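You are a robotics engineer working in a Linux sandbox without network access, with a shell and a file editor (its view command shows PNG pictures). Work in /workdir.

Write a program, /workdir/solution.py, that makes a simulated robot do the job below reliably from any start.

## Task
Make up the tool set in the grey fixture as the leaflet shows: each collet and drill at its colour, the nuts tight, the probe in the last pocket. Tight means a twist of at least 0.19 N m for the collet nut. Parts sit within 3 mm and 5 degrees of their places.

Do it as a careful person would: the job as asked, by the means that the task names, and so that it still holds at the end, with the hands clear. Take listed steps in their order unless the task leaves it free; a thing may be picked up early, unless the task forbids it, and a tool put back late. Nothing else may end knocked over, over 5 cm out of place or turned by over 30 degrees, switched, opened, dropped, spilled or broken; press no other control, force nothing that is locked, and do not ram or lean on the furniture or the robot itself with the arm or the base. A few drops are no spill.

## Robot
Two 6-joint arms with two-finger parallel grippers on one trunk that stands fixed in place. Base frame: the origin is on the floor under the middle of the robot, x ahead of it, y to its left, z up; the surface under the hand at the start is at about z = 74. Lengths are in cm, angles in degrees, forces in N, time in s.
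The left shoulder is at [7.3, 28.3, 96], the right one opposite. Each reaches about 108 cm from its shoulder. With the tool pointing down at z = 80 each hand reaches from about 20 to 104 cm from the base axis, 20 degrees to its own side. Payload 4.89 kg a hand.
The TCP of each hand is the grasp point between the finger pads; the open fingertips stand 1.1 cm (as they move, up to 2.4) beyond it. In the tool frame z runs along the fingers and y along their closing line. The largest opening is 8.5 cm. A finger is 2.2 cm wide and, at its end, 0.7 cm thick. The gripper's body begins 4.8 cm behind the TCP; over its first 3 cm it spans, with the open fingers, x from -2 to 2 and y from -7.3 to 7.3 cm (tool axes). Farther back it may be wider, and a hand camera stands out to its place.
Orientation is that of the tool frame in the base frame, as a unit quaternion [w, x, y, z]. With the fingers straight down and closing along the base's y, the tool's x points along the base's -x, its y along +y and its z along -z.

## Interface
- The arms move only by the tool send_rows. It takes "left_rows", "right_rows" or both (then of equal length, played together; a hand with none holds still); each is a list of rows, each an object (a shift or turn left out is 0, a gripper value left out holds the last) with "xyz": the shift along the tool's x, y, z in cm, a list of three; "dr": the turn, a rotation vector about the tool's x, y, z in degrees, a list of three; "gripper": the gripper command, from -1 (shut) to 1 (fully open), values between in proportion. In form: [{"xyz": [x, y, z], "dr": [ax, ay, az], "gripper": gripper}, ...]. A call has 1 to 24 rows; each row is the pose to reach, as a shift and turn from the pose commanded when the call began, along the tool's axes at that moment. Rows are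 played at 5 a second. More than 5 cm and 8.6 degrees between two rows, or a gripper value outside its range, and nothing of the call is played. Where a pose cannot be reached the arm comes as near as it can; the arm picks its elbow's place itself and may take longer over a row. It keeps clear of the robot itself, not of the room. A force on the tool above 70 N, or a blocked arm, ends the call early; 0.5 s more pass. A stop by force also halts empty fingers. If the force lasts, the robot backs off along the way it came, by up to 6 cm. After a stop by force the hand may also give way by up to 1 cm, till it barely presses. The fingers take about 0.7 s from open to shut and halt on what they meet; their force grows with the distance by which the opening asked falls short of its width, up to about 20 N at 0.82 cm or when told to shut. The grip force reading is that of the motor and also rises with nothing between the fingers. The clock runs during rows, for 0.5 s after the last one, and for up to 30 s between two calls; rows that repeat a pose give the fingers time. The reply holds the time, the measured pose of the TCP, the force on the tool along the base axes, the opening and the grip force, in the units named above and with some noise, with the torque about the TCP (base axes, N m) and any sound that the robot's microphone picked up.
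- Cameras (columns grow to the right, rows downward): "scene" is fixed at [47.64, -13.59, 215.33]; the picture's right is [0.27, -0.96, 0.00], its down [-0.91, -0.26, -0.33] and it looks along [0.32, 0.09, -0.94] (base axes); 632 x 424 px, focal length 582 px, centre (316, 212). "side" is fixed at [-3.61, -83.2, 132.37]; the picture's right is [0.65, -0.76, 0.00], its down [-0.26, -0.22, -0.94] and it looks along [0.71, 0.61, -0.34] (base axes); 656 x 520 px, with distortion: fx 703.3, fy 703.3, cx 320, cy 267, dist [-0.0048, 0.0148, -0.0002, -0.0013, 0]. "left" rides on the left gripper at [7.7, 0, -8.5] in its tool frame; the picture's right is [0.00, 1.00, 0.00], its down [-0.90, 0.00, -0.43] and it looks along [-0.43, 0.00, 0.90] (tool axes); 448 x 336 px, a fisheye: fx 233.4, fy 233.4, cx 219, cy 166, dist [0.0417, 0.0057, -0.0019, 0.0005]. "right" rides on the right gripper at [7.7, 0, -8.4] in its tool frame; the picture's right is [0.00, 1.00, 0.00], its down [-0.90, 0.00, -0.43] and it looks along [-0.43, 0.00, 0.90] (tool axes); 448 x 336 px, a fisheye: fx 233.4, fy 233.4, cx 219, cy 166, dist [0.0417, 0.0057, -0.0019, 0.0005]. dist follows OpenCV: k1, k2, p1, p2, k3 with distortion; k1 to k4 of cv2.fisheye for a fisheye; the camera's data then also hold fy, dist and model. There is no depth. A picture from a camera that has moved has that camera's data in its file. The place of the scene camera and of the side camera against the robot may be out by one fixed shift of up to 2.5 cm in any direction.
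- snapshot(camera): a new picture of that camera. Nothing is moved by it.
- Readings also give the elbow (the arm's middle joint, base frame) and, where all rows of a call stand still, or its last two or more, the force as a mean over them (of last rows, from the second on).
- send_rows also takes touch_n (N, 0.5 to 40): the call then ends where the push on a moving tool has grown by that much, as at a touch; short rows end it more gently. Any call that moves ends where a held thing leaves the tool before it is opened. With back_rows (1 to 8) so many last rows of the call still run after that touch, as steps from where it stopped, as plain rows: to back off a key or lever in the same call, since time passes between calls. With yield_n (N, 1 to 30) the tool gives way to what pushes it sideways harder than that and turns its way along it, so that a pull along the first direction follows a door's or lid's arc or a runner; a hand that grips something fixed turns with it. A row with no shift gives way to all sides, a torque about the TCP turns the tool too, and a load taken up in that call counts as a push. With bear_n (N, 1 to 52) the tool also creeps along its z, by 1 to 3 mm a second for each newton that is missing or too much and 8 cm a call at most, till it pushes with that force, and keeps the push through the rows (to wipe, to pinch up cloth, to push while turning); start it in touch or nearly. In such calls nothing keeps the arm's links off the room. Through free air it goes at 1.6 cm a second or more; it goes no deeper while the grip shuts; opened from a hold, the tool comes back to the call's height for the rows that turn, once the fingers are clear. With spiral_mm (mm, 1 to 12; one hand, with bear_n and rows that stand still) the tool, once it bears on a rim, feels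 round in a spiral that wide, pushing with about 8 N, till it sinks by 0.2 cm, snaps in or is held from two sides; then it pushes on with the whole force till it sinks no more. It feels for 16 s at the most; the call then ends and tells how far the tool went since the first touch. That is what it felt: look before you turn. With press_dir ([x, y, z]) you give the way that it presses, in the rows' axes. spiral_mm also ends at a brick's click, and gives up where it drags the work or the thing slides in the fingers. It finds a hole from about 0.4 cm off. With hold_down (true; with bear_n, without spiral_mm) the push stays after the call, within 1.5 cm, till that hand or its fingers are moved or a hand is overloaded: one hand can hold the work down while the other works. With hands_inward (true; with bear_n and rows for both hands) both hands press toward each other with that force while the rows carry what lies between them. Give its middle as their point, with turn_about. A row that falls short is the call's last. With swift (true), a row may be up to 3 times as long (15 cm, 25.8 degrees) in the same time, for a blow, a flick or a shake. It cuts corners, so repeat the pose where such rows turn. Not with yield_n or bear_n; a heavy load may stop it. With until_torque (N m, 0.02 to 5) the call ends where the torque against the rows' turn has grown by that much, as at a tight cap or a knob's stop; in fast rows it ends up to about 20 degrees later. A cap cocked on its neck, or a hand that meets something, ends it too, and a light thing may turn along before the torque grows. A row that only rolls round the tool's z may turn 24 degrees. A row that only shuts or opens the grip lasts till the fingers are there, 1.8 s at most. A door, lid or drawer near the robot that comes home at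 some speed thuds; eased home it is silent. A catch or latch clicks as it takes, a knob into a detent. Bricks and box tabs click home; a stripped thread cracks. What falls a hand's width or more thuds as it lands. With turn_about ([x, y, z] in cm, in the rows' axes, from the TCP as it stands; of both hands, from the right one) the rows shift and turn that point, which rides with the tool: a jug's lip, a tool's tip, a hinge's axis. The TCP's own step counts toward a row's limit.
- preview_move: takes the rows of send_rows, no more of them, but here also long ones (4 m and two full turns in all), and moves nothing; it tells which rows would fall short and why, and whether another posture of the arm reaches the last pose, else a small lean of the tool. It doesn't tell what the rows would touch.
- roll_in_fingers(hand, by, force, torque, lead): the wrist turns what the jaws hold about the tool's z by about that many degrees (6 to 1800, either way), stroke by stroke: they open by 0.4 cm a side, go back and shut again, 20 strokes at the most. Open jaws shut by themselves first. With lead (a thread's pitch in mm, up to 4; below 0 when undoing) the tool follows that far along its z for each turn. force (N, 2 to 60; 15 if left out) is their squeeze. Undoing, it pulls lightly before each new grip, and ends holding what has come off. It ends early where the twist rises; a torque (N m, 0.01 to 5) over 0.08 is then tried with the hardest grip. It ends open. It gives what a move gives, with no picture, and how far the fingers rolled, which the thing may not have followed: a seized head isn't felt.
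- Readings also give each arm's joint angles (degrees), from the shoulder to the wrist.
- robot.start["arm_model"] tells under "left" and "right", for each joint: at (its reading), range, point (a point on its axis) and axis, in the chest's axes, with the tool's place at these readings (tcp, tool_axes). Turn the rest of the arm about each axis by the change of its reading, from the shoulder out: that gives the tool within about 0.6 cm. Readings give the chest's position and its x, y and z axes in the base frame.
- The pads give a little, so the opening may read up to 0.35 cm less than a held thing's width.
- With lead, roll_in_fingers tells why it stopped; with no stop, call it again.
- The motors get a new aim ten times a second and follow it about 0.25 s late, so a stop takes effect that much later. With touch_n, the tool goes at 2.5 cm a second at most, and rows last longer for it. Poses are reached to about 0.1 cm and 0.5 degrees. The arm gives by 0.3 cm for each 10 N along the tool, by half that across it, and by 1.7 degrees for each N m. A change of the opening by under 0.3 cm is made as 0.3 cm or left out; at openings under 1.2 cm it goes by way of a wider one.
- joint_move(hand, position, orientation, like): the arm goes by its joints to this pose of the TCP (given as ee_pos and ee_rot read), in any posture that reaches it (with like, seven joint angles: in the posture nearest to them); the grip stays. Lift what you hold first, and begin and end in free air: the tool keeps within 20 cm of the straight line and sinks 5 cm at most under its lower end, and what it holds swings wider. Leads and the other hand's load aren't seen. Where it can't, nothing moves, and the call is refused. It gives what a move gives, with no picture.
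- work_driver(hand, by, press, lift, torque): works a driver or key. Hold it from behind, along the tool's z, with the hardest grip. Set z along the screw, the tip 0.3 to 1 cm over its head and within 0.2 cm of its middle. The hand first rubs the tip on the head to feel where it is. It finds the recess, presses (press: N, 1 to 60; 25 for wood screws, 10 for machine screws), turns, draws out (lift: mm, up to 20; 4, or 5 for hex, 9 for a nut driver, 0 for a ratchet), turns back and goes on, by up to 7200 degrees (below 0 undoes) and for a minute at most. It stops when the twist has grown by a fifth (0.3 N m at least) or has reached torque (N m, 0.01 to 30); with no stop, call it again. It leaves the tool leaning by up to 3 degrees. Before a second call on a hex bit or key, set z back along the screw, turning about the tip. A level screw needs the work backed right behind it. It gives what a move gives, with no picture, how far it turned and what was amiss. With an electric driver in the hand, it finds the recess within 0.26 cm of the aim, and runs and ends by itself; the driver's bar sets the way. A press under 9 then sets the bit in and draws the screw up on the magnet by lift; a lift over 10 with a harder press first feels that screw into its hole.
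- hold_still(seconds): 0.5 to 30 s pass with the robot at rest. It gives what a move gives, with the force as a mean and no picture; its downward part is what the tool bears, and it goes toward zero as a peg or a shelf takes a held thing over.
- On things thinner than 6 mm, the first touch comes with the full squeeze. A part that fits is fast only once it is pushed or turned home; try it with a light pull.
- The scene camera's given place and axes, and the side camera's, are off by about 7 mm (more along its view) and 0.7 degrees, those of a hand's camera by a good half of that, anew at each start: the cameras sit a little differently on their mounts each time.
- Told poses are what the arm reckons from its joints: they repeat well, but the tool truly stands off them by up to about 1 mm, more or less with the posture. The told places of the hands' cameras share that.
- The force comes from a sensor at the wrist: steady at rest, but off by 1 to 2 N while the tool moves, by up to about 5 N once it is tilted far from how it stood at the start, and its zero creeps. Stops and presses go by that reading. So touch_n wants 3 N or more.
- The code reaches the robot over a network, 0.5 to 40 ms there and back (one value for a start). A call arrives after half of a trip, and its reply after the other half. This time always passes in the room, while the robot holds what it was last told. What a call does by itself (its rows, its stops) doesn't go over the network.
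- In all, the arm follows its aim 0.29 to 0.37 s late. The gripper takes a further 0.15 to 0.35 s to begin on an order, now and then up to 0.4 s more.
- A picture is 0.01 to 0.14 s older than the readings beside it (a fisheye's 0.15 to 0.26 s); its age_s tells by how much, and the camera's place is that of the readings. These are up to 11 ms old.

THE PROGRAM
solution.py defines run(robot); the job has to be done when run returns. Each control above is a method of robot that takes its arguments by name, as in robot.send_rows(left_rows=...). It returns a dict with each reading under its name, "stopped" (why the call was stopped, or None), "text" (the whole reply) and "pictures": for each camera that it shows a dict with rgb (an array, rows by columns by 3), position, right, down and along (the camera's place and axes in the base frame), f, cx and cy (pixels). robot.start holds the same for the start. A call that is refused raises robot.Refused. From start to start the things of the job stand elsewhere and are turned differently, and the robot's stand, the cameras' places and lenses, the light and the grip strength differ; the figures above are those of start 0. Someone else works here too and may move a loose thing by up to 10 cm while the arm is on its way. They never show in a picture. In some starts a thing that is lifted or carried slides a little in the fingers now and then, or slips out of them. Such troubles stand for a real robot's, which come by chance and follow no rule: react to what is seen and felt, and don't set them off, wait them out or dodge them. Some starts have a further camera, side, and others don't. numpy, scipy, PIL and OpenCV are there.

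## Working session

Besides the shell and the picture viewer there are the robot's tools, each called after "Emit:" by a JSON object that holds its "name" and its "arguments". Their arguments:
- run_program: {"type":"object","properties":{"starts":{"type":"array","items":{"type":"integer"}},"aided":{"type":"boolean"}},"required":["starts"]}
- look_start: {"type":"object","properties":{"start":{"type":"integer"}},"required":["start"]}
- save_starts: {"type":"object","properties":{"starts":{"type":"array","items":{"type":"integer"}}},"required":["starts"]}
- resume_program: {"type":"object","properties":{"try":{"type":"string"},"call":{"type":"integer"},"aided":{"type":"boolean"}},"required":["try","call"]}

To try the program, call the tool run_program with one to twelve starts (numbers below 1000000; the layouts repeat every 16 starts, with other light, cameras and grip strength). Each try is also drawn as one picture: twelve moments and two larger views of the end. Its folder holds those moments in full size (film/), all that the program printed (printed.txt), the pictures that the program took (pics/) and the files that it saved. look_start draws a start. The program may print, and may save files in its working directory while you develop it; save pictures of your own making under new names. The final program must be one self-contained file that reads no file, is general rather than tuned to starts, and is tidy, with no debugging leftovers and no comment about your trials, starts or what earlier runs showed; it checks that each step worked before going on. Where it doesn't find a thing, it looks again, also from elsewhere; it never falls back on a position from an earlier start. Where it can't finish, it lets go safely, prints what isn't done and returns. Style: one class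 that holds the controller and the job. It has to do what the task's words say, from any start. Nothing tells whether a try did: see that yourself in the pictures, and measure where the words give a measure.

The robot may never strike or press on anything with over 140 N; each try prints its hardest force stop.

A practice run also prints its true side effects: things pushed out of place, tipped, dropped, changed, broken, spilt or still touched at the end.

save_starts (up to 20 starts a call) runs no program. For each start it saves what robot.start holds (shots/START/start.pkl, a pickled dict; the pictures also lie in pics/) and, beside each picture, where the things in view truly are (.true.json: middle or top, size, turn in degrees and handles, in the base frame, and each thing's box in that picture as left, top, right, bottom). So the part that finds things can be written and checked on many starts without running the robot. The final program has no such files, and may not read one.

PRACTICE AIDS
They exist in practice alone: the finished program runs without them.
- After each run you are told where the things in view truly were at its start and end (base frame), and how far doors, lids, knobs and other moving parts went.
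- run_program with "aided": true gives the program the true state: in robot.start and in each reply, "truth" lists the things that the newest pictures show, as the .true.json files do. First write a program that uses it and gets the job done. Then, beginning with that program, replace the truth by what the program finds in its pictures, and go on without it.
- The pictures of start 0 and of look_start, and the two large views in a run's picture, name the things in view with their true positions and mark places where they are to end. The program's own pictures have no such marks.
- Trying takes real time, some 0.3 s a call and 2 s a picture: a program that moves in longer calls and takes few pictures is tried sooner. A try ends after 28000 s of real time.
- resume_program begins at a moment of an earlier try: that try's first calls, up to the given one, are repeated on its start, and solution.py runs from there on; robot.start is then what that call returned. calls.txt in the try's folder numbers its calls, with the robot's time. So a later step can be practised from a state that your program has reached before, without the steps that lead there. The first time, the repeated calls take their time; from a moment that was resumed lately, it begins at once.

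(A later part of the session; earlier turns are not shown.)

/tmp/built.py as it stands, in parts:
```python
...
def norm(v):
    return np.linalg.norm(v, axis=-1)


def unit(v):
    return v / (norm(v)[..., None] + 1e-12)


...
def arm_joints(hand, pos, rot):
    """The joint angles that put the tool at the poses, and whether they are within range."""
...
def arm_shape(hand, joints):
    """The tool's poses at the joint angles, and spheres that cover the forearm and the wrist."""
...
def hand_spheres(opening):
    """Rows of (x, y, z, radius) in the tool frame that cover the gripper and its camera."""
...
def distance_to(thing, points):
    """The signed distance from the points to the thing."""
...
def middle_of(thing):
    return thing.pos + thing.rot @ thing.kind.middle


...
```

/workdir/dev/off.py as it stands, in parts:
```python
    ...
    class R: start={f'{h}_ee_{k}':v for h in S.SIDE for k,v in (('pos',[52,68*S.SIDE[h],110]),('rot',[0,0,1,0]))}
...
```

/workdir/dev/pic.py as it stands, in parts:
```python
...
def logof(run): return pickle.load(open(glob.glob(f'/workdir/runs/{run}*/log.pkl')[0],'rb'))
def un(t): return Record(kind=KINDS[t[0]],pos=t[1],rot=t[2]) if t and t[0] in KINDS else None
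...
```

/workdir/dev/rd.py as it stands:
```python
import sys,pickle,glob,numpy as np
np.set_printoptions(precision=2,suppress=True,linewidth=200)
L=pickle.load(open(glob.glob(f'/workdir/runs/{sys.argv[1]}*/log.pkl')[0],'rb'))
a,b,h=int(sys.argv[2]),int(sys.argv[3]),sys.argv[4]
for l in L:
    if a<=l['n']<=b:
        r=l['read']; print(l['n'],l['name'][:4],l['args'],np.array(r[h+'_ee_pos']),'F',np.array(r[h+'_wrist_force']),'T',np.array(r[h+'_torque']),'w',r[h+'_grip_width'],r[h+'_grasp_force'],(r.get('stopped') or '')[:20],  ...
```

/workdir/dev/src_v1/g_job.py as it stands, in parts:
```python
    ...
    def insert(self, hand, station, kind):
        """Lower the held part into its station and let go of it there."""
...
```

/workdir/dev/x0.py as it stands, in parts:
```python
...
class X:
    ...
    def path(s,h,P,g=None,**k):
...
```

```bash
cd /workdir; sed -n '72,92p;155,168p' runs/019_start8/out.txt | cut -c1-190; echo; sed -n '56,66p;92,100p' runs/019_start1/out.txt | cut -c1-190; echo;  sed -n '26,50p;158,172p;365,380p;404,419p' runs/019_start12/out.txt | cut -c1-190
```

```text
    #165 load False holder[ 84.   -44.97  79.22]t90 err[0.1  0.03 0.22]t88 w4.59
    #166 stopped in row 10 (right hand): the force on the tool chan
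    -> release holder[ 84.03 -44.99  76.49]t90 err[ 0.23 -0.59  0.29]t90
  #173 refind holder[ 83.85 -44.37  76.27]t91 err[0.05 0.03 0.07]t90 b0.67 n2
  #173 t449 pick plan(right holder[ 83.85 -44.37  76.27]t91 err[0.05 0.03 0.07]t90 z[ 0.71  0.1  -0.69] cam-0.7 w4.6 o6.8 s2.40) [_,_]
    #176 refind holder[ 83.53 -44.3   76.27]t91 err[-0.27  0.1   0.07]t90 b0.63 n1
    #176 refind holder[ 83.82 -44.33  76.29]t91 err[0.02 0.07 0.09]t90 b0.65 n3
  #180 t466 lower right holder[90.   -2.98 81.8 ]t0 err[-0.   -7.98  0.8 ]t0 7.90
    #181 stopped in row 9 (right hand): the held thing left the too
    #181 NOTE heard: thud
    #181 TROUBLE in carry: no way with the holder
Mishap: no way with the holder.
#181 t468 let_go 
#181 t468 review green holder
  #185 feel False above 0.80 holder[90.   -2.98 81.8 ]t0 err[-0.   -7.98  0.8 ]t0 F-0.6,0.2
#185 t480 survey 
    fixture[90.   -2.98 81.5 ]t0 b0.00
    holder[90.   13.02 80.95]t0 err[-0.    0.02 -0.05]t0 b0.54
    holder[90.    5.02 80.96]t0 err[-0.    0.02 -0.04]t0 b0.71
    drill block[ 76.99 -17.45  77.4 ]t0 b0.82
    tray[77.52  9.52 75.4 ]t0 b0.97
    -> release red collet[89.96 12.94 87.6 ]t0 err[-0.04 -0.06  1.1 ]t0
  -> lower red collet[89.96 12.94 87.6 ]t0 err[-0.04 -0.06  1.1 ]t0
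  #343 stopped in row 22 (left hand): the force on the tool chang
  #344 feel True above -0.01 red collet[90.   13.02 86.49]t0 err[-0.    0.02 -0.01]t0 F0.7,1.0
#344 t893 fill blue blue collet
  #349 refind blue collet[84.12 22.09 75.75]t0 err[ 0.02 -0.11  0.05]t0 b0.92 n2
  #349 t904 pick plan(left blue collet[84.12 22.09 75.75]t0 err[ 0.02 -0.11  0.05]t0 z[-0.17  0.3  -0.94] cam0.3 w2.44 o4.6 s2.50) [_,_]
    #352 refind blue collet[84.16 22.11 75.75]t0 err[ 0.06 -0.09  0.05]t0 b1.00 n1
    #352 refind blue collet[84.14 22.1  75.75]t0 err[ 0.04 -0.1   0.05]t0 b0.91 n3
    #354 stopped in row 7 (left hand): the force on the tool change
    #354 TROUBLE in pick: the fingers met something at the blue collet
Mishap: the fingers met something at the blue collet.
#354 t915 let_go 
#356 t917 review blue blue collet

  #136 stopped in row 19 (left hand): the force on the tool chang
  #137 feel True above -0.10 holder[94.95 18.03 80.9 ]t0 err[-0.05 -0.07 -0.1 ]t0 F1.3,-0.4
#137 t395 fill blue holder
  #143 refind holder[101.57  41.16  76.02]t76 err[-0.03  0.16  0.02]t75 b0.64 n2
  #143 t408 pick plan(left holder[101.57  41.16  76.02]t76 err[-0.03  0.16  0.02]t75 z[ 0.21  0.21 -0.95] cam-0.3 w4.6 o6.8 s1.32) [_,_]
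    #146 refind holder[101.6   41.16  76.02]t76 err[-0.    0.16  0.02]t75 b0.66 n1
    #146 refind holder[101.58  41.12  76.04]t75 err[-0.02  0.12  0.04]t75 b0.64 n3
    #148 stopped in row 3 (left hand): the force on the tool change
    #148 TROUBLE in pick: the fingers met something at the holder
Mishap: the fingers met something at the holder.
#148 t414 let_go 
    blue drill[ 84.7  -17.41  79.25]t0 err[0.1  0.09 0.05]t0 b0.57
#197 t532 fill blue holder
  #203 refind holder[ 82.8  -41.96  76.27]t91 err[-6.8  -2.76  0.07]t90 b0.36 n2
  #203 t560 pick plan(right holder[ 82.8  -41.96  76.27]t91 err[-6.8  -2.76  0.07]t90 z[-0.4   0.39 -0.83] cam0.5 w4.6 o6.8 s1.56) [_,_]
    #206 refind holder[ 82.8  -41.96  76.27]t91 err[-6.8  -2.76  0.07]t90 b-0.02 n1
    #213 refind holder[ 83.16 -41.21  76.24]t89 err[-6.44 -2.01  0.04]t90 b0.03 n2
    #213 TROUBLE in inspect: the holder isn't where it was
Mishap: the holder isn't where it was.
#213 t584 let_go 

#45 t104 drag right probe[ 90.31 -27.93  76.25]t90 err[ 0.41 -0.03  0.15]t92
  #50 refind probe[ 90.31 -27.85  76.26]t90 err[0.41 0.05 0.16]t92 b0.57 n2
  #50 t143 pick plan(right probe[ 90.31 -27.85  76.26]t90 err[0.41 0.05 0.16]t92 z[ 0.25 -0.05 -0.97] cam0.3 w1.9 o4.1 s4.29) slide[ 5.7  -2.11]0.0 [_,_]
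    #53 refind probe[ 90.48 -27.89  76.26]t90 err[0.58 0.01 0.16]t92 b0.46 n1
    #53 refind probe[ 90.36 -27.86  76.24]t92 err[0.46 0.04 0.14]t92 b0.54 n3
  #58 stopped in row 4 (right hand): the force on the tool chang
  -> release probe[ 96.19 -29.99  76.11]t92 err[ 0.49 -0.09  0.01]t92
  #66 refind probe[ 96.06 -29.94  76.25]t90 err[ 0.36 -0.04  0.15]t92 b0.65 n2
#66 t193 fill red holder
  #73 refind holder[65.05 27.36 76.31]t91 err[-0.05  0.06  0.11]t90 b0.58 n2
  #73 t225 pick plan(right holder[65.05 27.36 76.31]t91 err[-0.05  0.06  0.11]t90 z[ 0.6   0.4  -0.69] cam-0.7 w4.6 o6.8 s2.70) [_,_]
    #76 refind holder[64.83 27.19 76.31]t91 err[-0.27 -0.11  0.11]t90 b0.48 n1
    #76 refind holder[65.05 27.34 76.32]t91 err[-0.05  0.04  0.12]t90 b0.56 n3
  #80 t241 lower right holder[90.03 13.03 81.8 ]t0 err[-11.57 -18.17   5.6 ]t90 7.90
    #83 load False holder[89.92 12.99 89.81]t0 err[-0.18 -0.01  0.01]t2 w4.61
    #85 stopped in row 12 (right hand): the held thing left the to
    #87 load True holder[90.05 13.12 89.59]t1 err[0.15 0.12 3.59]t1 w3.17
    #87 TROUBLE in lower: the holder slid in the fingers
Mishap: the holder slid in the fingers.
#87 t255 let_go 
  #90 load True holder[64.85 27.49 79.67]t93 err[-2.05 -1.31  2.17]t60 w3.13
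  #92 load False holder[64.94 27.45 79.29]t91 err[-2.06 -1.35  1.99]t61 w3.13
  #93 stopped in row 3 (right hand): the force on the tool chang
  -> release holder[65.09 27.41 78.84]t91 err[ 2.19 -6.29  2.54]t90
#95 t269 review red holder
  #364 stopped in row 19 (right hand): the force on the tool chan
  #365 feel True above 0.02 holder[ 90.06 -10.97  81.02]t0 err[0.06 0.03 0.02]t0 F-1.1,2.2
#365 t977 fill red red collet
  #372 refind red collet[66.4   0.58 75.75]t0 err[ 0.1  -0.02  0.05]t0 b0.91 n2
  #372 t1006 pick plan(left red collet[66.4   0.58 75.75]t0 err[ 0.1  -0.02  0.05]t0 z[ 0.4  -0.3  -0.87] cam-0.5 w2.44 o4.6 s2.73) [_,_]
    #375 refind red collet[66.47  0.63 75.75]t0 err[0.17 0.03 0.05]t0 b0.91 n1
    #375 refind red collet[66.43  0.59 75.75]t0 err[ 0.13 -0.01  0.05]t0 b0.90 n3
  #379 stopped in row 4 (left hand): the held thing left the tool
  #379 TROUBLE in fetch: the red collet is stuck
Mishap: the red collet is stuck.
#379 t1024 let_go 
#381 t1027 review red red collet
  #385 feel False above 1.10 red collet[90.03 13.03 87.6 ]t0 err[23.73 12.33 11.9 ]t0 F0.0,0.4
#385 t1039 survey 
    fixture[90.05 -2.97 81.5 ]t0 b0.00
#958 t2536 fill last probe
  #964 refind probe[ 96.04 -29.94  76.26]t90 err[ 0.34 -0.04  0.16]t92 b0.65 n2
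  #964 t2553 pick plan(right probe[ 96.04 -29.94  76.26]t90 err[ 0.34 -0.04  0.16]t92 z[ 0.49 -0.09 -0.87] cam-0.5 w4.6 o5.6 s1.99) [_,_]
    #967 refind probe[ 95.82 -29.94  76.26]t90 err[ 0.12 -0.04  0.16]t92 b0.49 n1
    #967 refind probe[ 96.01 -29.94  76.25]t90 err[ 0.31 -0.04  0.15]t92 b0.58 n3
  #971 t2567 lower right probe[ 90.07 -18.97  84.9 ]t0 err[-5.63 11.03  7.  ]t96 7.90
    #974 load True probe[ 90.26 -18.75  92.9 ]t9 err[-0.14 -0.05 -0.2 ]t11 w4.61
    #974 TROUBLE in carry: the probe can't be put down as it is held
Mishap: the probe can't be put down as it is held.
#974 t2573 let_go 
  #977 load True probe[ 96.13 -30.    78.71]t100 err[0.23 0.   0.11]t103 w4.61
  #979 load True probe[ 96.04 -29.99  79.04]t94 err[0.24 0.01 0.04]t98 w4.61
  #981 load True probe[ 96.09 -29.92  79.12]t93 err[ 0.29 -0.02  0.02]t96 w4.61
  #982 stopped in row 9 (right hand): the force on the tool chang
  -> release probe[ 95.97 -29.97  76.36]t93 err[ 0.17 -0.07  0.26]t92
#984 t2590 review last probe
    leaflet[121.5  -14.53 100.08]t29 b0.00
    probe[ 96.11 -29.97  76.25]t90 err[ 0.31 -0.07  0.15]t92 b0.71
#1031 t2686 fill last probe
  #1037 refind probe[ 96.15 -29.92  76.25]t90 err[ 0.35 -0.02  0.15]t92 b0.67 n2
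  #1037 t2702 pick plan(right probe[ 96.15 -29.92  76.25]t90 err[ 0.35 -0.02  0.15]t92 z[ 0.49 -0.1  -0.87] cam-0.5 w4.6 o5.6 s2.04) [_,_]
    #1040 refind probe[ 95.97 -29.91  76.25]t90 err[ 0.17 -0.01  0.15]t92 b0.48 n1
    #1040 refind probe[ 96.12 -29.92  76.25]t90 err[ 0.32 -0.02  0.15]t92 b0.59 n3
  #1044 t2716 lower right probe[ 90.07 -18.97  84.9 ]t0 err[-5.73 11.03  6.9 ]t94 7.90
    #1047 load True probe[ 90.12 -18.87  92.82]t6 err[-0.18 -0.07 -0.18]t8 w4.61
    #1049 load False probe[ 90.11 -18.92  92.82]t0 err[ 0.01 -0.02 -0.18]t2 w4.61
    -> release probe[ 90.06 -19.05  84.87]t0 err[-0.24 -0.25  0.17]t4
  -> lower probe[ 90.06 -19.05  84.87]t0 err[-0.24 -0.25  0.17]t4
  #1057 stopped in row 18 (right hand): the force on the tool chan
  #1058 feel True above 0.24 probe[ 90.07 -18.97  84.34]t0 err[-0.23 -0.17 -0.36]t4 F-1.1,0.9
#1058 t2752 let_go 
END calls 1059 sim 2756.4 real 1562 cpu 493 mem 467
```

```bash
cd /workdir; python3 dev/rd.py 019_start8 352 355 left | cut -c1-170; grep -A3 "fill blue blue collet" runs/018_start8/out.txt | cut -c1-170; grep "pick plan(left blue collet\|pick plan(right blue collet" runs/019_start8/out.txt | cut -c1-170;  python3 dev/rd.py 019_start1 146 149 left | cut -c1-170; cat > dev/hit.py <<'E'
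import sys; sys.path.insert(0,'/workdir/dev')
from pic import *
L={l['n']:l for l in logof(sys.argv[1])}; n=int(sys.argv[2]); h=sys.argv[3]
r=L[n]['read']; w,x,y,z=r[h+'_ee_rot']; R=Rotation.from_quat([x,y,z,w]).as_matrix(); p=np.array(r[h+'_ee_pos'])
sn=max(k for k in L if k<n and 'pic' in L[k]); T=[un(t) for t in L[sn]['things'] if un(t)]
sp=hand_spheres(round(r[h+'_grip_width'],1)); P=sp[:,:3]@R.T+p; A=arm_shape(h,arm_joints(h,p,R)[0])[2]
F=np.array(r[h+'_wrist_force'])-L[n-1]['read'][h+'_wrist_force']; M=np.array(r[h+'_torque'])-L[n-1]['read'][h+'_torque']
print('F',F,'M',M,'line(tool)',np.cross(F,M)/(F@F)*100@R,'dir',unit(F)@R)
for t in T:
    d=distance_to(t,P)-sp[:,3]; a=distance_to(t,A).min()-6
    if min(d.min(),a)<2.5: print(t.kind.name,middle_of(t),d.min().round(2),sp[d.argmin()],'arm',a.round(1))
E
python3 dev/hit.py 019_start8 354 left; python3 dev/hit.py 019_start1 148 left; python3 dev/pic.py 019_start8 -349 -352
```

```text
352 snap {'camera': 'left'} [85.43 19.76 83.98] F [-1.1  0.3 -0.7] T [-0.04 -0.12 -0.08] w 4.59 0.0   
353 send {} [85.28 20.12 83.12] F [-1.3  0.1 -0.5] T [-0.01 -0.17 -0.09] w 4.59 0.0   
354 send {'touch_n': 6} [85.02 20.76 81.04] F [-1.2  0.9  0.5] T [-0.14 -0.17 -0.05] w 4.59 0.1 stopped in row 7 (le  
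355 send {} [84.89 20.81 81.09] F [-1.4  0.9  1. ] T [-0.14 -0.21 -0.08] w 4.59 0.1   
#329 t750 fill blue blue collet
  #334 refind blue collet[84.14 22.09 75.75]t0 err[ 0.04 -0.11  0.05]t0 b0.95 n2
  #334 t760 pick plan(left blue collet[84.14 22.09 75.75]t0 err[ 0.04 -0.11  0.05]t0 z[ 0.    0.42 -0.91] cam-0.4 w2.44 o4.6 s2.49) [_,_]
    #338 refind blue collet[84.07 22.15 75.75]t0 err[-0.03 -0.05  0.05]t0 b0.70 n1
  #349 t904 pick plan(left blue collet[84.12 22.09 75.75]t0 err[ 0.02 -0.11  0.05]t0 z[-0.17  0.3  -0.94] cam0.3 w2.44 o4.6 s2.50) [_,_]
  #409 t1054 pick plan(left blue collet[84.12 22.1  75.75]t0 err[ 0.02 -0.1   0.05]t0 z[-0.17  0.3  -0.94] cam0.3 w2.44 o4.6 s2.50) [_,_]
  #469 t1204 pick plan(left blue collet[84.14 22.06 75.75]t0 err[ 0.04 -0.14  0.05]t0 z[-0.17  0.3  -0.94] cam0.3 w2.44 o4.6 s2.50) [_,_]
  #529 t1354 pick plan(left blue collet[84.13 22.1  75.75]t0 err[ 0.03 -0.1   0.05]t0 z[-0.17  0.3  -0.94] cam0.3 w2.44 o4.6 s2.50) [_,_]
  #589 t1504 pick plan(left blue collet[84.15 22.08 75.75]t0 err[ 0.05 -0.12  0.05]t0 z[-0.17  0.3  -0.94] cam0.3 w2.44 o4.6 s2.50) [_,_]
  #649 t1653 pick plan(left blue collet[84.15 22.08 75.75]t0 err[ 0.05 -0.12  0.05]t0 z[-0.17  0.3  -0.94] cam0.3 w2.44 o4.6 s2.50) [_,_]
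146 snap {'camera': 'left'} [99.41 38.22 83.7 ] F [1.4 0.  1.5] T [0.17 0.13 0.01] w 6.84 0.0   
147 send {} [99.48 38.26 83.61] F [-5.5 -2.9 13.1] T [0.13 0.68 0.19] w 6.99 6.0   
148 send {'touch_n': 6} [99.47 38.25 83.68] F [-0.1 -0.3  4.1] T [0.18 0.23 0.03] w 6.87 1.3 stopped in row 3 (le  
149 send {} [99.45 38.22 83.71] F [ 0.1 -1.   3.7] T [0.12 0.29 0.1 ] w 6.87 1.3   
F [0.1 0.8 1. ] M [-0.13  0.    0.04] line(tool) [-5.48 -2.36 -8.6 ] dir [ 0.73  0.38 -0.57]
fixture [90.   -2.98 81.5 ] 2.31 [-1.3  -3.05 -2.27  0.65] arm 15.6
holder [90.   13.02 80.95] 1.88 [  0.    0.  -11.5   4.2] arm 3.4
rack [81.06 28.97 81.5 ] 1.7 [1.1  3.05 2.18 0.  ] arm 18.6
blue collet [84.12 22.09 75.75] 2.09 [ 0.   -2.3   2.18  0.  ] arm 3.9
red collet [90.   13.02 86.49] 1.63 [  0.    0.  -11.5   4.2] arm 3.4
F [ 5.4  2.6 -9. ] M [ 0.05 -0.45 -0.16] line(tool) [1.39 3.95 1.4 ] dir [-0.15 -0.28  0.95]
rack [86.02 34.05 81.5 ] 1.26 [1.1  3.45 1.68 0.  ] arm 16.8
```

View /workdir/v/a.png

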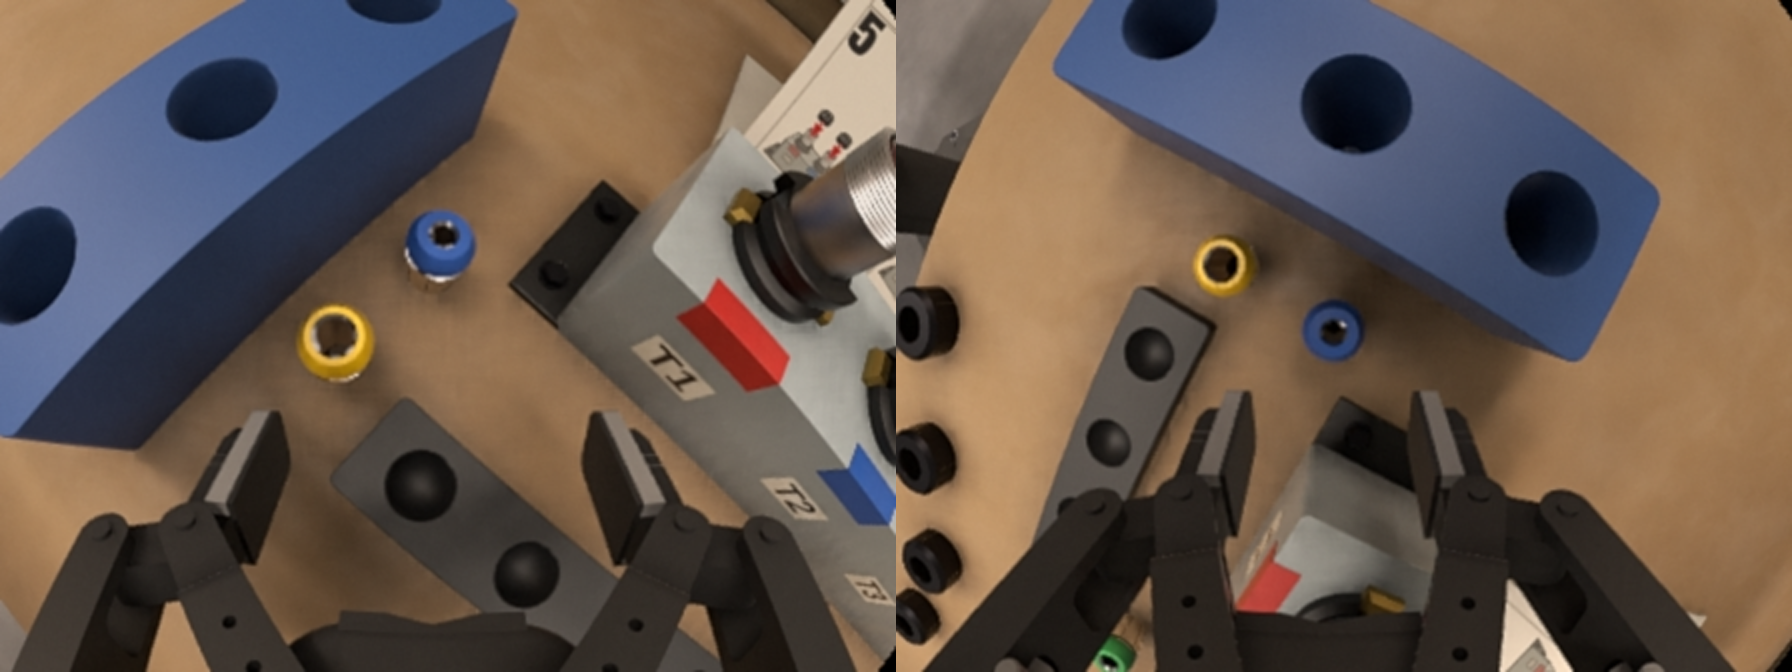

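```bash
cd /workdir; cat >> dev/hit.py <<'E'
for t in T:
    if t.kind.boxes is None and (distance_to(t,P)-sp[:,3]).min()<2.5:
        Q=(t.kind.spheres[:,:3]@t.rot.T+t.pos-p)@R; i=norm(Q[:,:2]).argmin(); print(t.kind.name,'nearest to axis',Q[i])
E
python3 dev/hit.py 019_start8 354 left | tail -3; python3 dev/pic.py 019_start1 143 146; ls runs/019_start8/film | head -20; cat > /tmp/t.py <<'E'
import cv2,numpy as np
a=cv2.imread('/workdir/v/a.png'); b=cv2.imread('/workdir/start0/pics/000_side.png'); print(a.shape,b.shape)
b=cv2.resize(b,None,fx=a.shape[1]/b.shape[1],fy=a.shape[1]/b.shape[1],interpolation=cv2.INTER_CUBIC)
cv2.imwrite('/workdir/v/a.png',np.vstack([a,b[100:900]]))
E
python3 /tmp/t.py
```

```text
holder nearest to axis [-5.22  0.05 -8.29]
blue collet nearest to axis [-0.01 -0.03  3.74]
red collet nearest to axis [-5.44  0.15 -8.73]
00_0s.png
01_31s.png
02_96s.png
03_195s.png
04_274s.png
05_380s.png
06_528s.png
07_753s.png
08_979s.png
09_1242s.png
10_1475s.png
11_1671s.png
(672, 1792, 3) (520, 656, 3)
```

View /workdir/v/a.png

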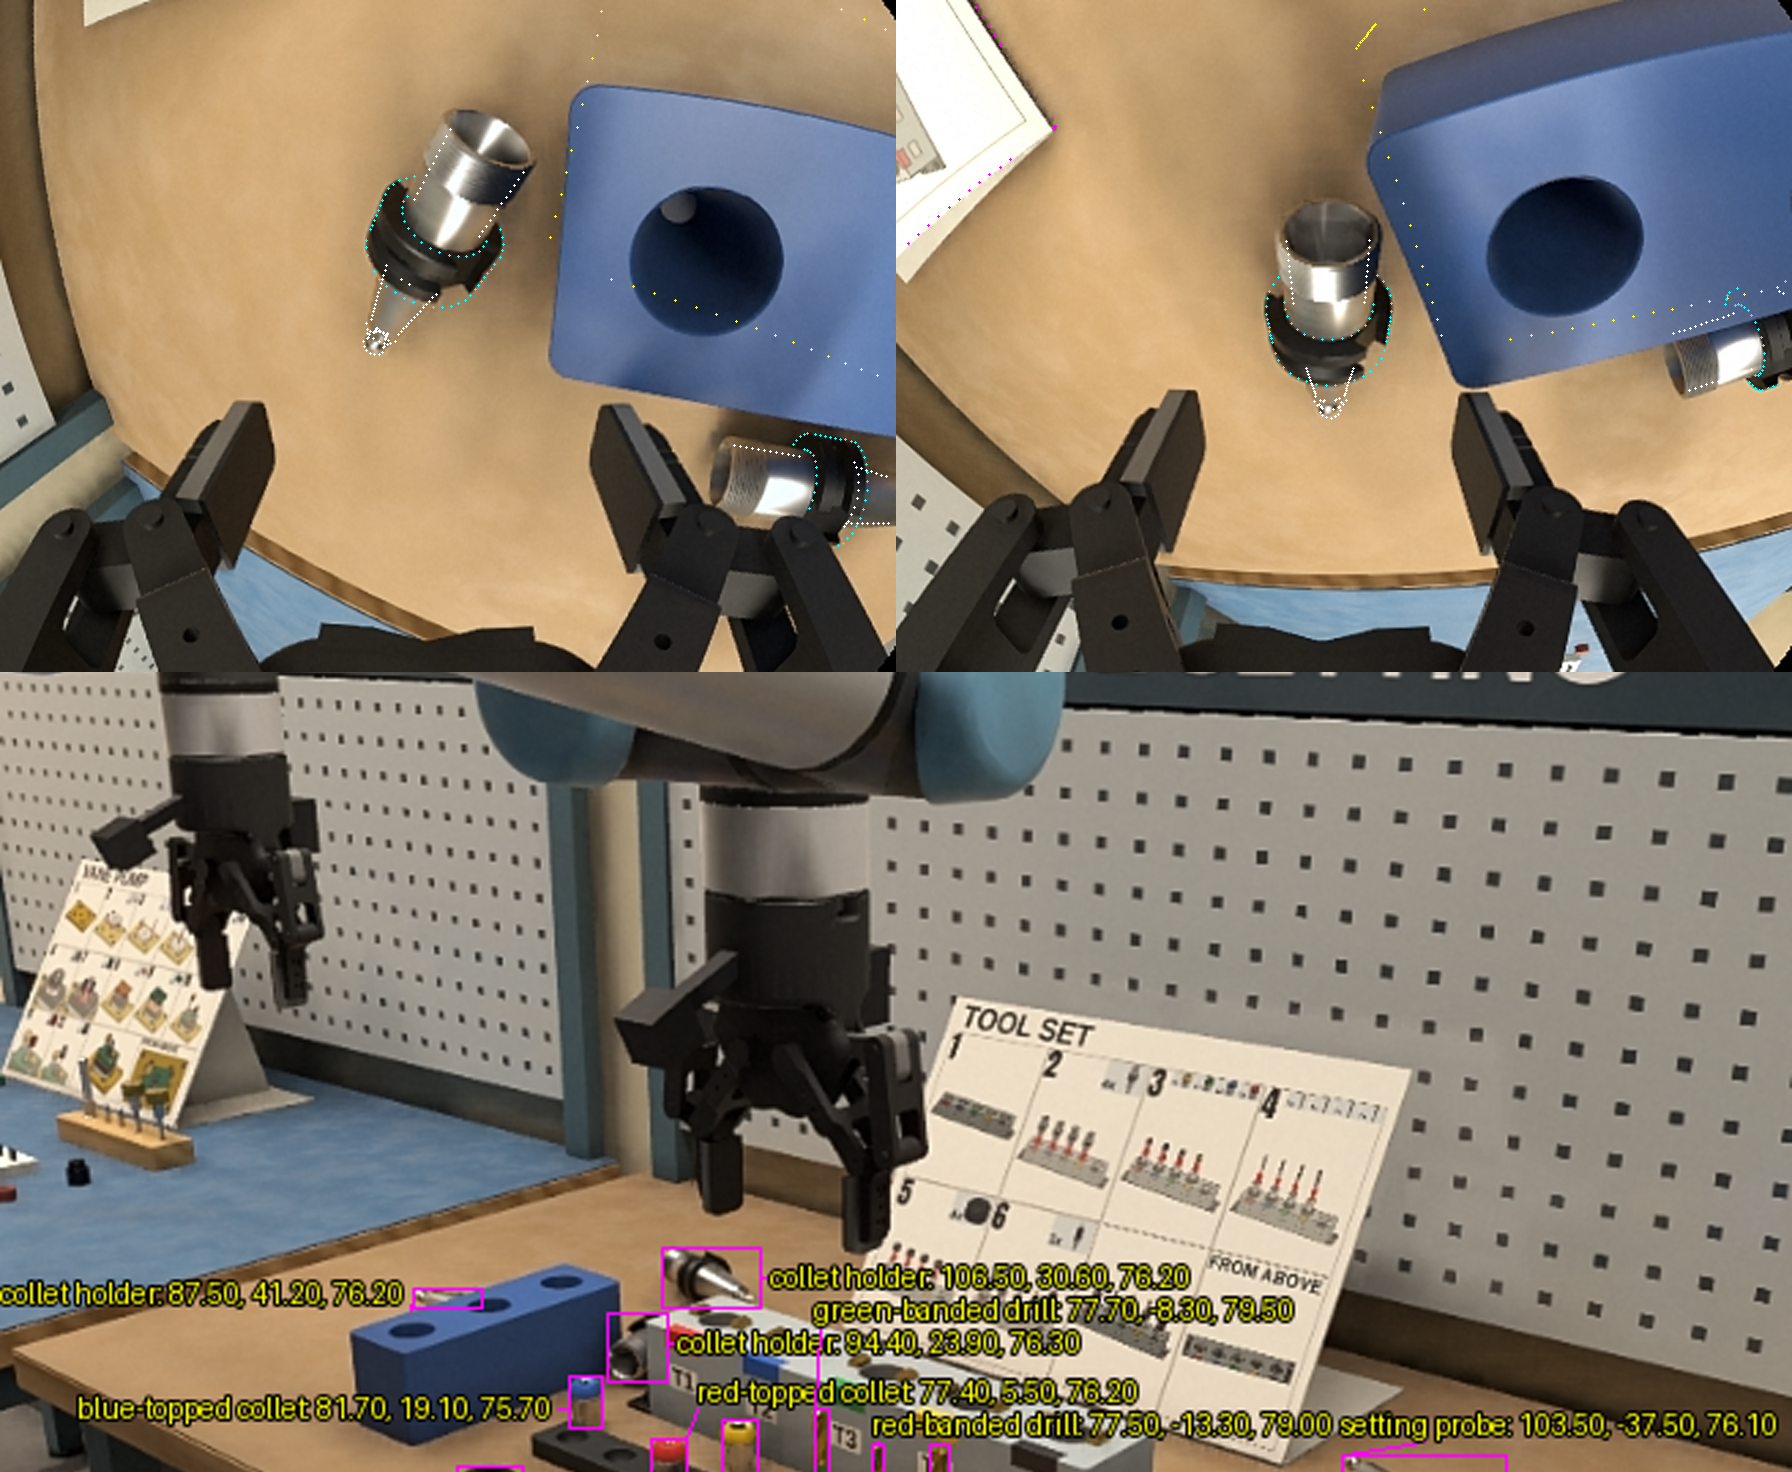

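```bash
cd /workdir; grep -n " rack\[" runs/019_start1/out.txt | head -6; sed -n '24,40p' runs/019_start1/out.txt | cut -c1-200; for s in 8 9 12; do grep " rack\[" runs/019_start$s/out.txt | sort | cut -c1-40 | uniq | tr -d '\n' | tr -s ' '; echo; done; python3 dev/pic.py 019_start1 | tr ')' '\n' | head -8; python3 dev/pic.py 019_start1 48 51 63 66
```

```text
4:    rack[86.02 34.05 81.5 ]t0 b0.70
6:    rack[ 85.99 -29.98  81.5 ]t0 b0.63
72:    rack[86.24 34.8  81.5 ]t0 b0.72
74:    rack[ 86.   -29.99  81.5 ]t0 b0.61
106:    rack[86.25 34.81 81.5 ]t0 b0.74
108:    rack[ 86.   -29.99  81.5 ]t0 b0.57
    green drill[83.84 -2.48 79.5 ]t0 err[ 0.04  0.02 -0.  ]t0 b0.66
    blue drill[ 84.69 -17.43  79.25]t0 err[0.09 0.07 0.05]t0 b0.59
#45 t104 drag left holder[96.29 27.76 76.02]t76 err[ 0.09  0.06 -0.08]t75
  #51 refind holder[96.08 27.73 76.15]t74 err[-0.12  0.03  0.05]t75 b0.54 n2
  #51 t144 pick plan(left holder[96.08 27.73 76.15]t74 err[-0.12  0.03  0.05]t75 z[ 0.16 -0.24 -0.96] cam-0.3 w2.35 o5.8 s2.06) slide[6.28 0.71]72.0 [_,_]
    #55 refind holder[96.25 27.64 76.15]t74 err[ 0.05 -0.06  0.05]t75 b0.19 n1
    #61 refind holder[96.   27.74 76.24]t73 err[-0.2   0.04  0.14]t75 b0.52 n2
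    #65 refind holder[95.98 27.73 76.26]t73 err[-0.22  0.03  0.16]t75 b0.42 n3
  #71 stopped in row 3 (left hand): the force on the tool change
  -> release holder[101.22  29.18  76.36]t71 err[0.02 0.18 0.36]t75
  #78 refind holder[101.09  29.03  76.09]t75 err[-0.11  0.03  0.09]t75 b0.66 n2
#78 t212 drag left holder[101.09  29.03  76.09]t75 err[-0.11  0.03  0.09]t75
  #83 refind holder[101.14  29.1   76.01]t76 err[-0.06  0.1   0.01]t75 b0.65 n2
  #83 t242 pick plan(left holder[101.14  29.1   76.01]t76 err[-0.06  0.1   0.01]t75 z[ 0.33  0.13 -0.93] cam0.4 w2.35 o5.1 s2.92) slide[ 0.75 12.02]36.0 [_,_]
    #87 refind holder[101.19  29.08  76.01]t76 err[-0.01  0.08  0.01]t75 b0.70 n1
    #87 refind holder[101.17  29.09  76.06]t75 err[-0.03  0.09  0.06]t75 b0.65 n3
  #93 stopped in row 3 (left hand): the force on the tool change
 rack[ 73.17 -33.69 81.5 ]t0 b0.65 rack[ 73.34 -33.67 81.5 ]t0 b0.62 rack[ 73.35 -33.68 81.5 ]t0 b0.63 rack[ 73.35 -33.69 81.5 ]t0 b0.62 rack[ 73.36 -33.68 81.5 ]t0 b0.62 rack[ 73.36 -33.68 81.5 ]t0 b0.64 rack[81.01 28.98 81.5 ]t0 b0.64 rack[81.05 28.96 81.5 ]t0 b0.66 rack[81.05 28.99 81.5 ]t0 b0.66 rack[81.06 28.97 81.5 ]t0 b0.62 rack[81.06 28.97 81.5 ]t0 b0.65 rack[81.07 28.98 81.5 ]t0 b0.66 rack[81.07 28.99 81.5 ]t0 b0.66
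 rack[ 80.89 -40.05 81.5 ]t0 b0.71 rack[ 80.9 -40.07 81.5 ]t0 b0.68 rack[ 80.91 -40.07 81.5 ]t0 b0.77 rack[ 80.92 -40.06 81.5 ]t0 b0.70 rack[ 80.93 -40.07 81.5 ]t0 b0.68 rack[ 80.95 -40.08 81.5 ]t0 b0.69 rack[ 80.95 -40.08 81.5 ]t0 b0.70 rack[ 80.96 -40.07 81.5 ]t0 b0.68 rack[ 80.96 -40.07 81.5 ]t0 b0.69 rack[ 80.96 -40.08 81.5 ]t0 b0.66 rack[ 80.96 -40.08 81.5 ]t0 b0.68 rack[ 80.99 -40.06 81.5 ]t0 b0.70 rack[ 80.99 -40.07 81.5 ]t0 b0.75 rack[ 80.99 -40.08 81.5 ]t0 b0.70 rack[ 81. -40.07 81.5 ]t0 b0.64 rack[92.36 19.29 81.5 ]t0 b0.91 rack[92.37 19.29 81.5 ]t0 b0.75 rack[92.37 19.3 81.5 ]t0 b0.82 rack[92.38 19.29 81.5 ]t0 b0.82 rack[92.38 19.3 81.5 ]t0 b0.79 rack[92.38 19.3 81.5 ]t0 b0.86 rack[92.39 19.27 81.5 ]t0 b0.79 rack[92.39 19.28 81.5 ]t0 b0.78 rack[92.4 19.25 81.5 ]t0 b0.82 rack[92.4 19.31 81.5 ]t0 b0.69 rack[92.4 19.31 81.5 ]t0 b0.70 rack[92.41 19.3 81.5 ]t0 b0.79 rack[92.41 19.31 81.5 ]t0 b0.69 rack[92.41 19.31 81.5 ]t0 b0.70 rack[92.42 19.32 81.5 ]t0 b0.71 rack[92.58 19.33 81.5 ]t0 b0.71
 rack[ 81.01 -35.01 81.5 ]t0 b0.76 rack[ 81.02 -35.01 81.5 ]t0 b0.74 rack[ 81.05 -35.01 81.5 ]t0 b0.76 rack[ 81.07 -35.02 81.5 ]t0 b0.78 rack[81.08 29.02 81.5 ]t0 b0.79 rack[82.54 29.21 81.5 ]t0 b0.77 rack[82.55 29.21 81.5 ]t0 b0.74 rack[82.57 29.2 81.5 ]t0 b0.75
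[(41, ['take_stock', 'look_around', 'look']
, (43, ['take_stock', 'look_around', 'look']
, (45, ['take_stock', 'look_around', 'look']
, (49, ['close_views', 'look_around', 'look']
, (51, ['close_views', 'look_around', 'look']
, (55, ['make_handy', 'drag', 'pick']
, (59, ['close_views', 'look_around', 'look']
, (61, ['close_views', 'look_around', 'look']Traceback (most recent call last):
  File "/workdir/dev/pic.py", line 22, in <module>
    l=[l for l in P if l['n']==abs(int(n))][0]; v=viewof(l)
      ~~~~~~~~~~~~~~~~~~~~~~~~~~~~~~~~~~~~~^^^
IndexError: list index out of range
```

```bash
cd /workdir; python3 dev/pic.py 019_start1 51 65 76 83 87 98 2>&1 | tail -1; python3 dev/rd.py 019_start1 66 72 left | cut -c1-150;  python3 dev/rd.py 019_start1 88 95 left | cut -c1-150
```

```text
IndexError: list index out of range
66 send {} [98.61 28.03 82.32] F [ 0.6 -1.5  0.6] T [0.27 0.08 0.04] w 5.73 0.0   
67 send {'touch_n': 6} [98.33 27.66 77.33] F [ 0.3 -1.2  1.3] T [0.23 0.06 0.03] w 5.73 0.1   
68 send {} [98.39 27.39 77.58] F [-0.3 -6.   4. ] T [0.21 0.   0.48] w 2.76 38.8   
69 send {'touch_n': 15} [102.74  30.51  77.61] F [-1.4 -1.9  3.3] T [0.23 0.15 0.01] w 2.43 39.3   
70 send {'touch_n': 15} [103.02  30.71  77.6 ] F [-0.9 -1.4  2.6] T [0.2  0.14 0.01] w 2.43 38.3   
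71 send {'touch_n': 3} [103.02  30.72  77.6 ] F [ 0.4 -1.5  0.4] T [0.2  0.07 0.07] w 2.43 37.9 stopped in row 3 (le  
72 send {} [103.15  30.69  77.59] F [ 0.8 -1.7 -0.3] T [0.27 0.08 0.09] w 5.73 0.1   
88 send {} [101.09  29.81  81.82] F [ 0.7 -1.7 -0.5] T [0.25 0.04 0.13] w 5.13 0.1   
89 send {'touch_n': 6} [102.75  30.5   77.11] F [ 0.7 -1.3 -0.6] T [0.2  0.04 0.13] w 5.13 0.1   
90 send {} [102.79  30.47  77.21] F [ 1.2 -2.4  0.5] T [0.23 0.02 0.13] w 2.49 38.7   
91 send {'touch_n': 15} [102.42  42.14  77.33] F [ 0.8 -1.7 -1.7] T [0.14 0.06 0.08] w 2.49 38.8   
92 send {'touch_n': 15} [102.42  43.07  77.34] F [ 0.9 -1.4 -1.5] T [ 0.19 -0.07  0.09] w 2.49 38.7   
93 send {'touch_n': 3} [102.41  43.09  77.32] F [ 1.7 -0.7 -1.1] T [ 0.19 -0.05  0.12] w 2.49 38.6 stopped in row 3 (le  
94 send {} [102.41  43.09  77.32] F [-0.3 -0.8 -1.2] T [ 0.19 -0.11  0.05] w 5.07 0.1   
95 send {} [101.21  41.43  82.95] F [ 0.2 -0.6 -1. ] T [ 0.14 -0.01  0.05] w 5.07 0.1   
```

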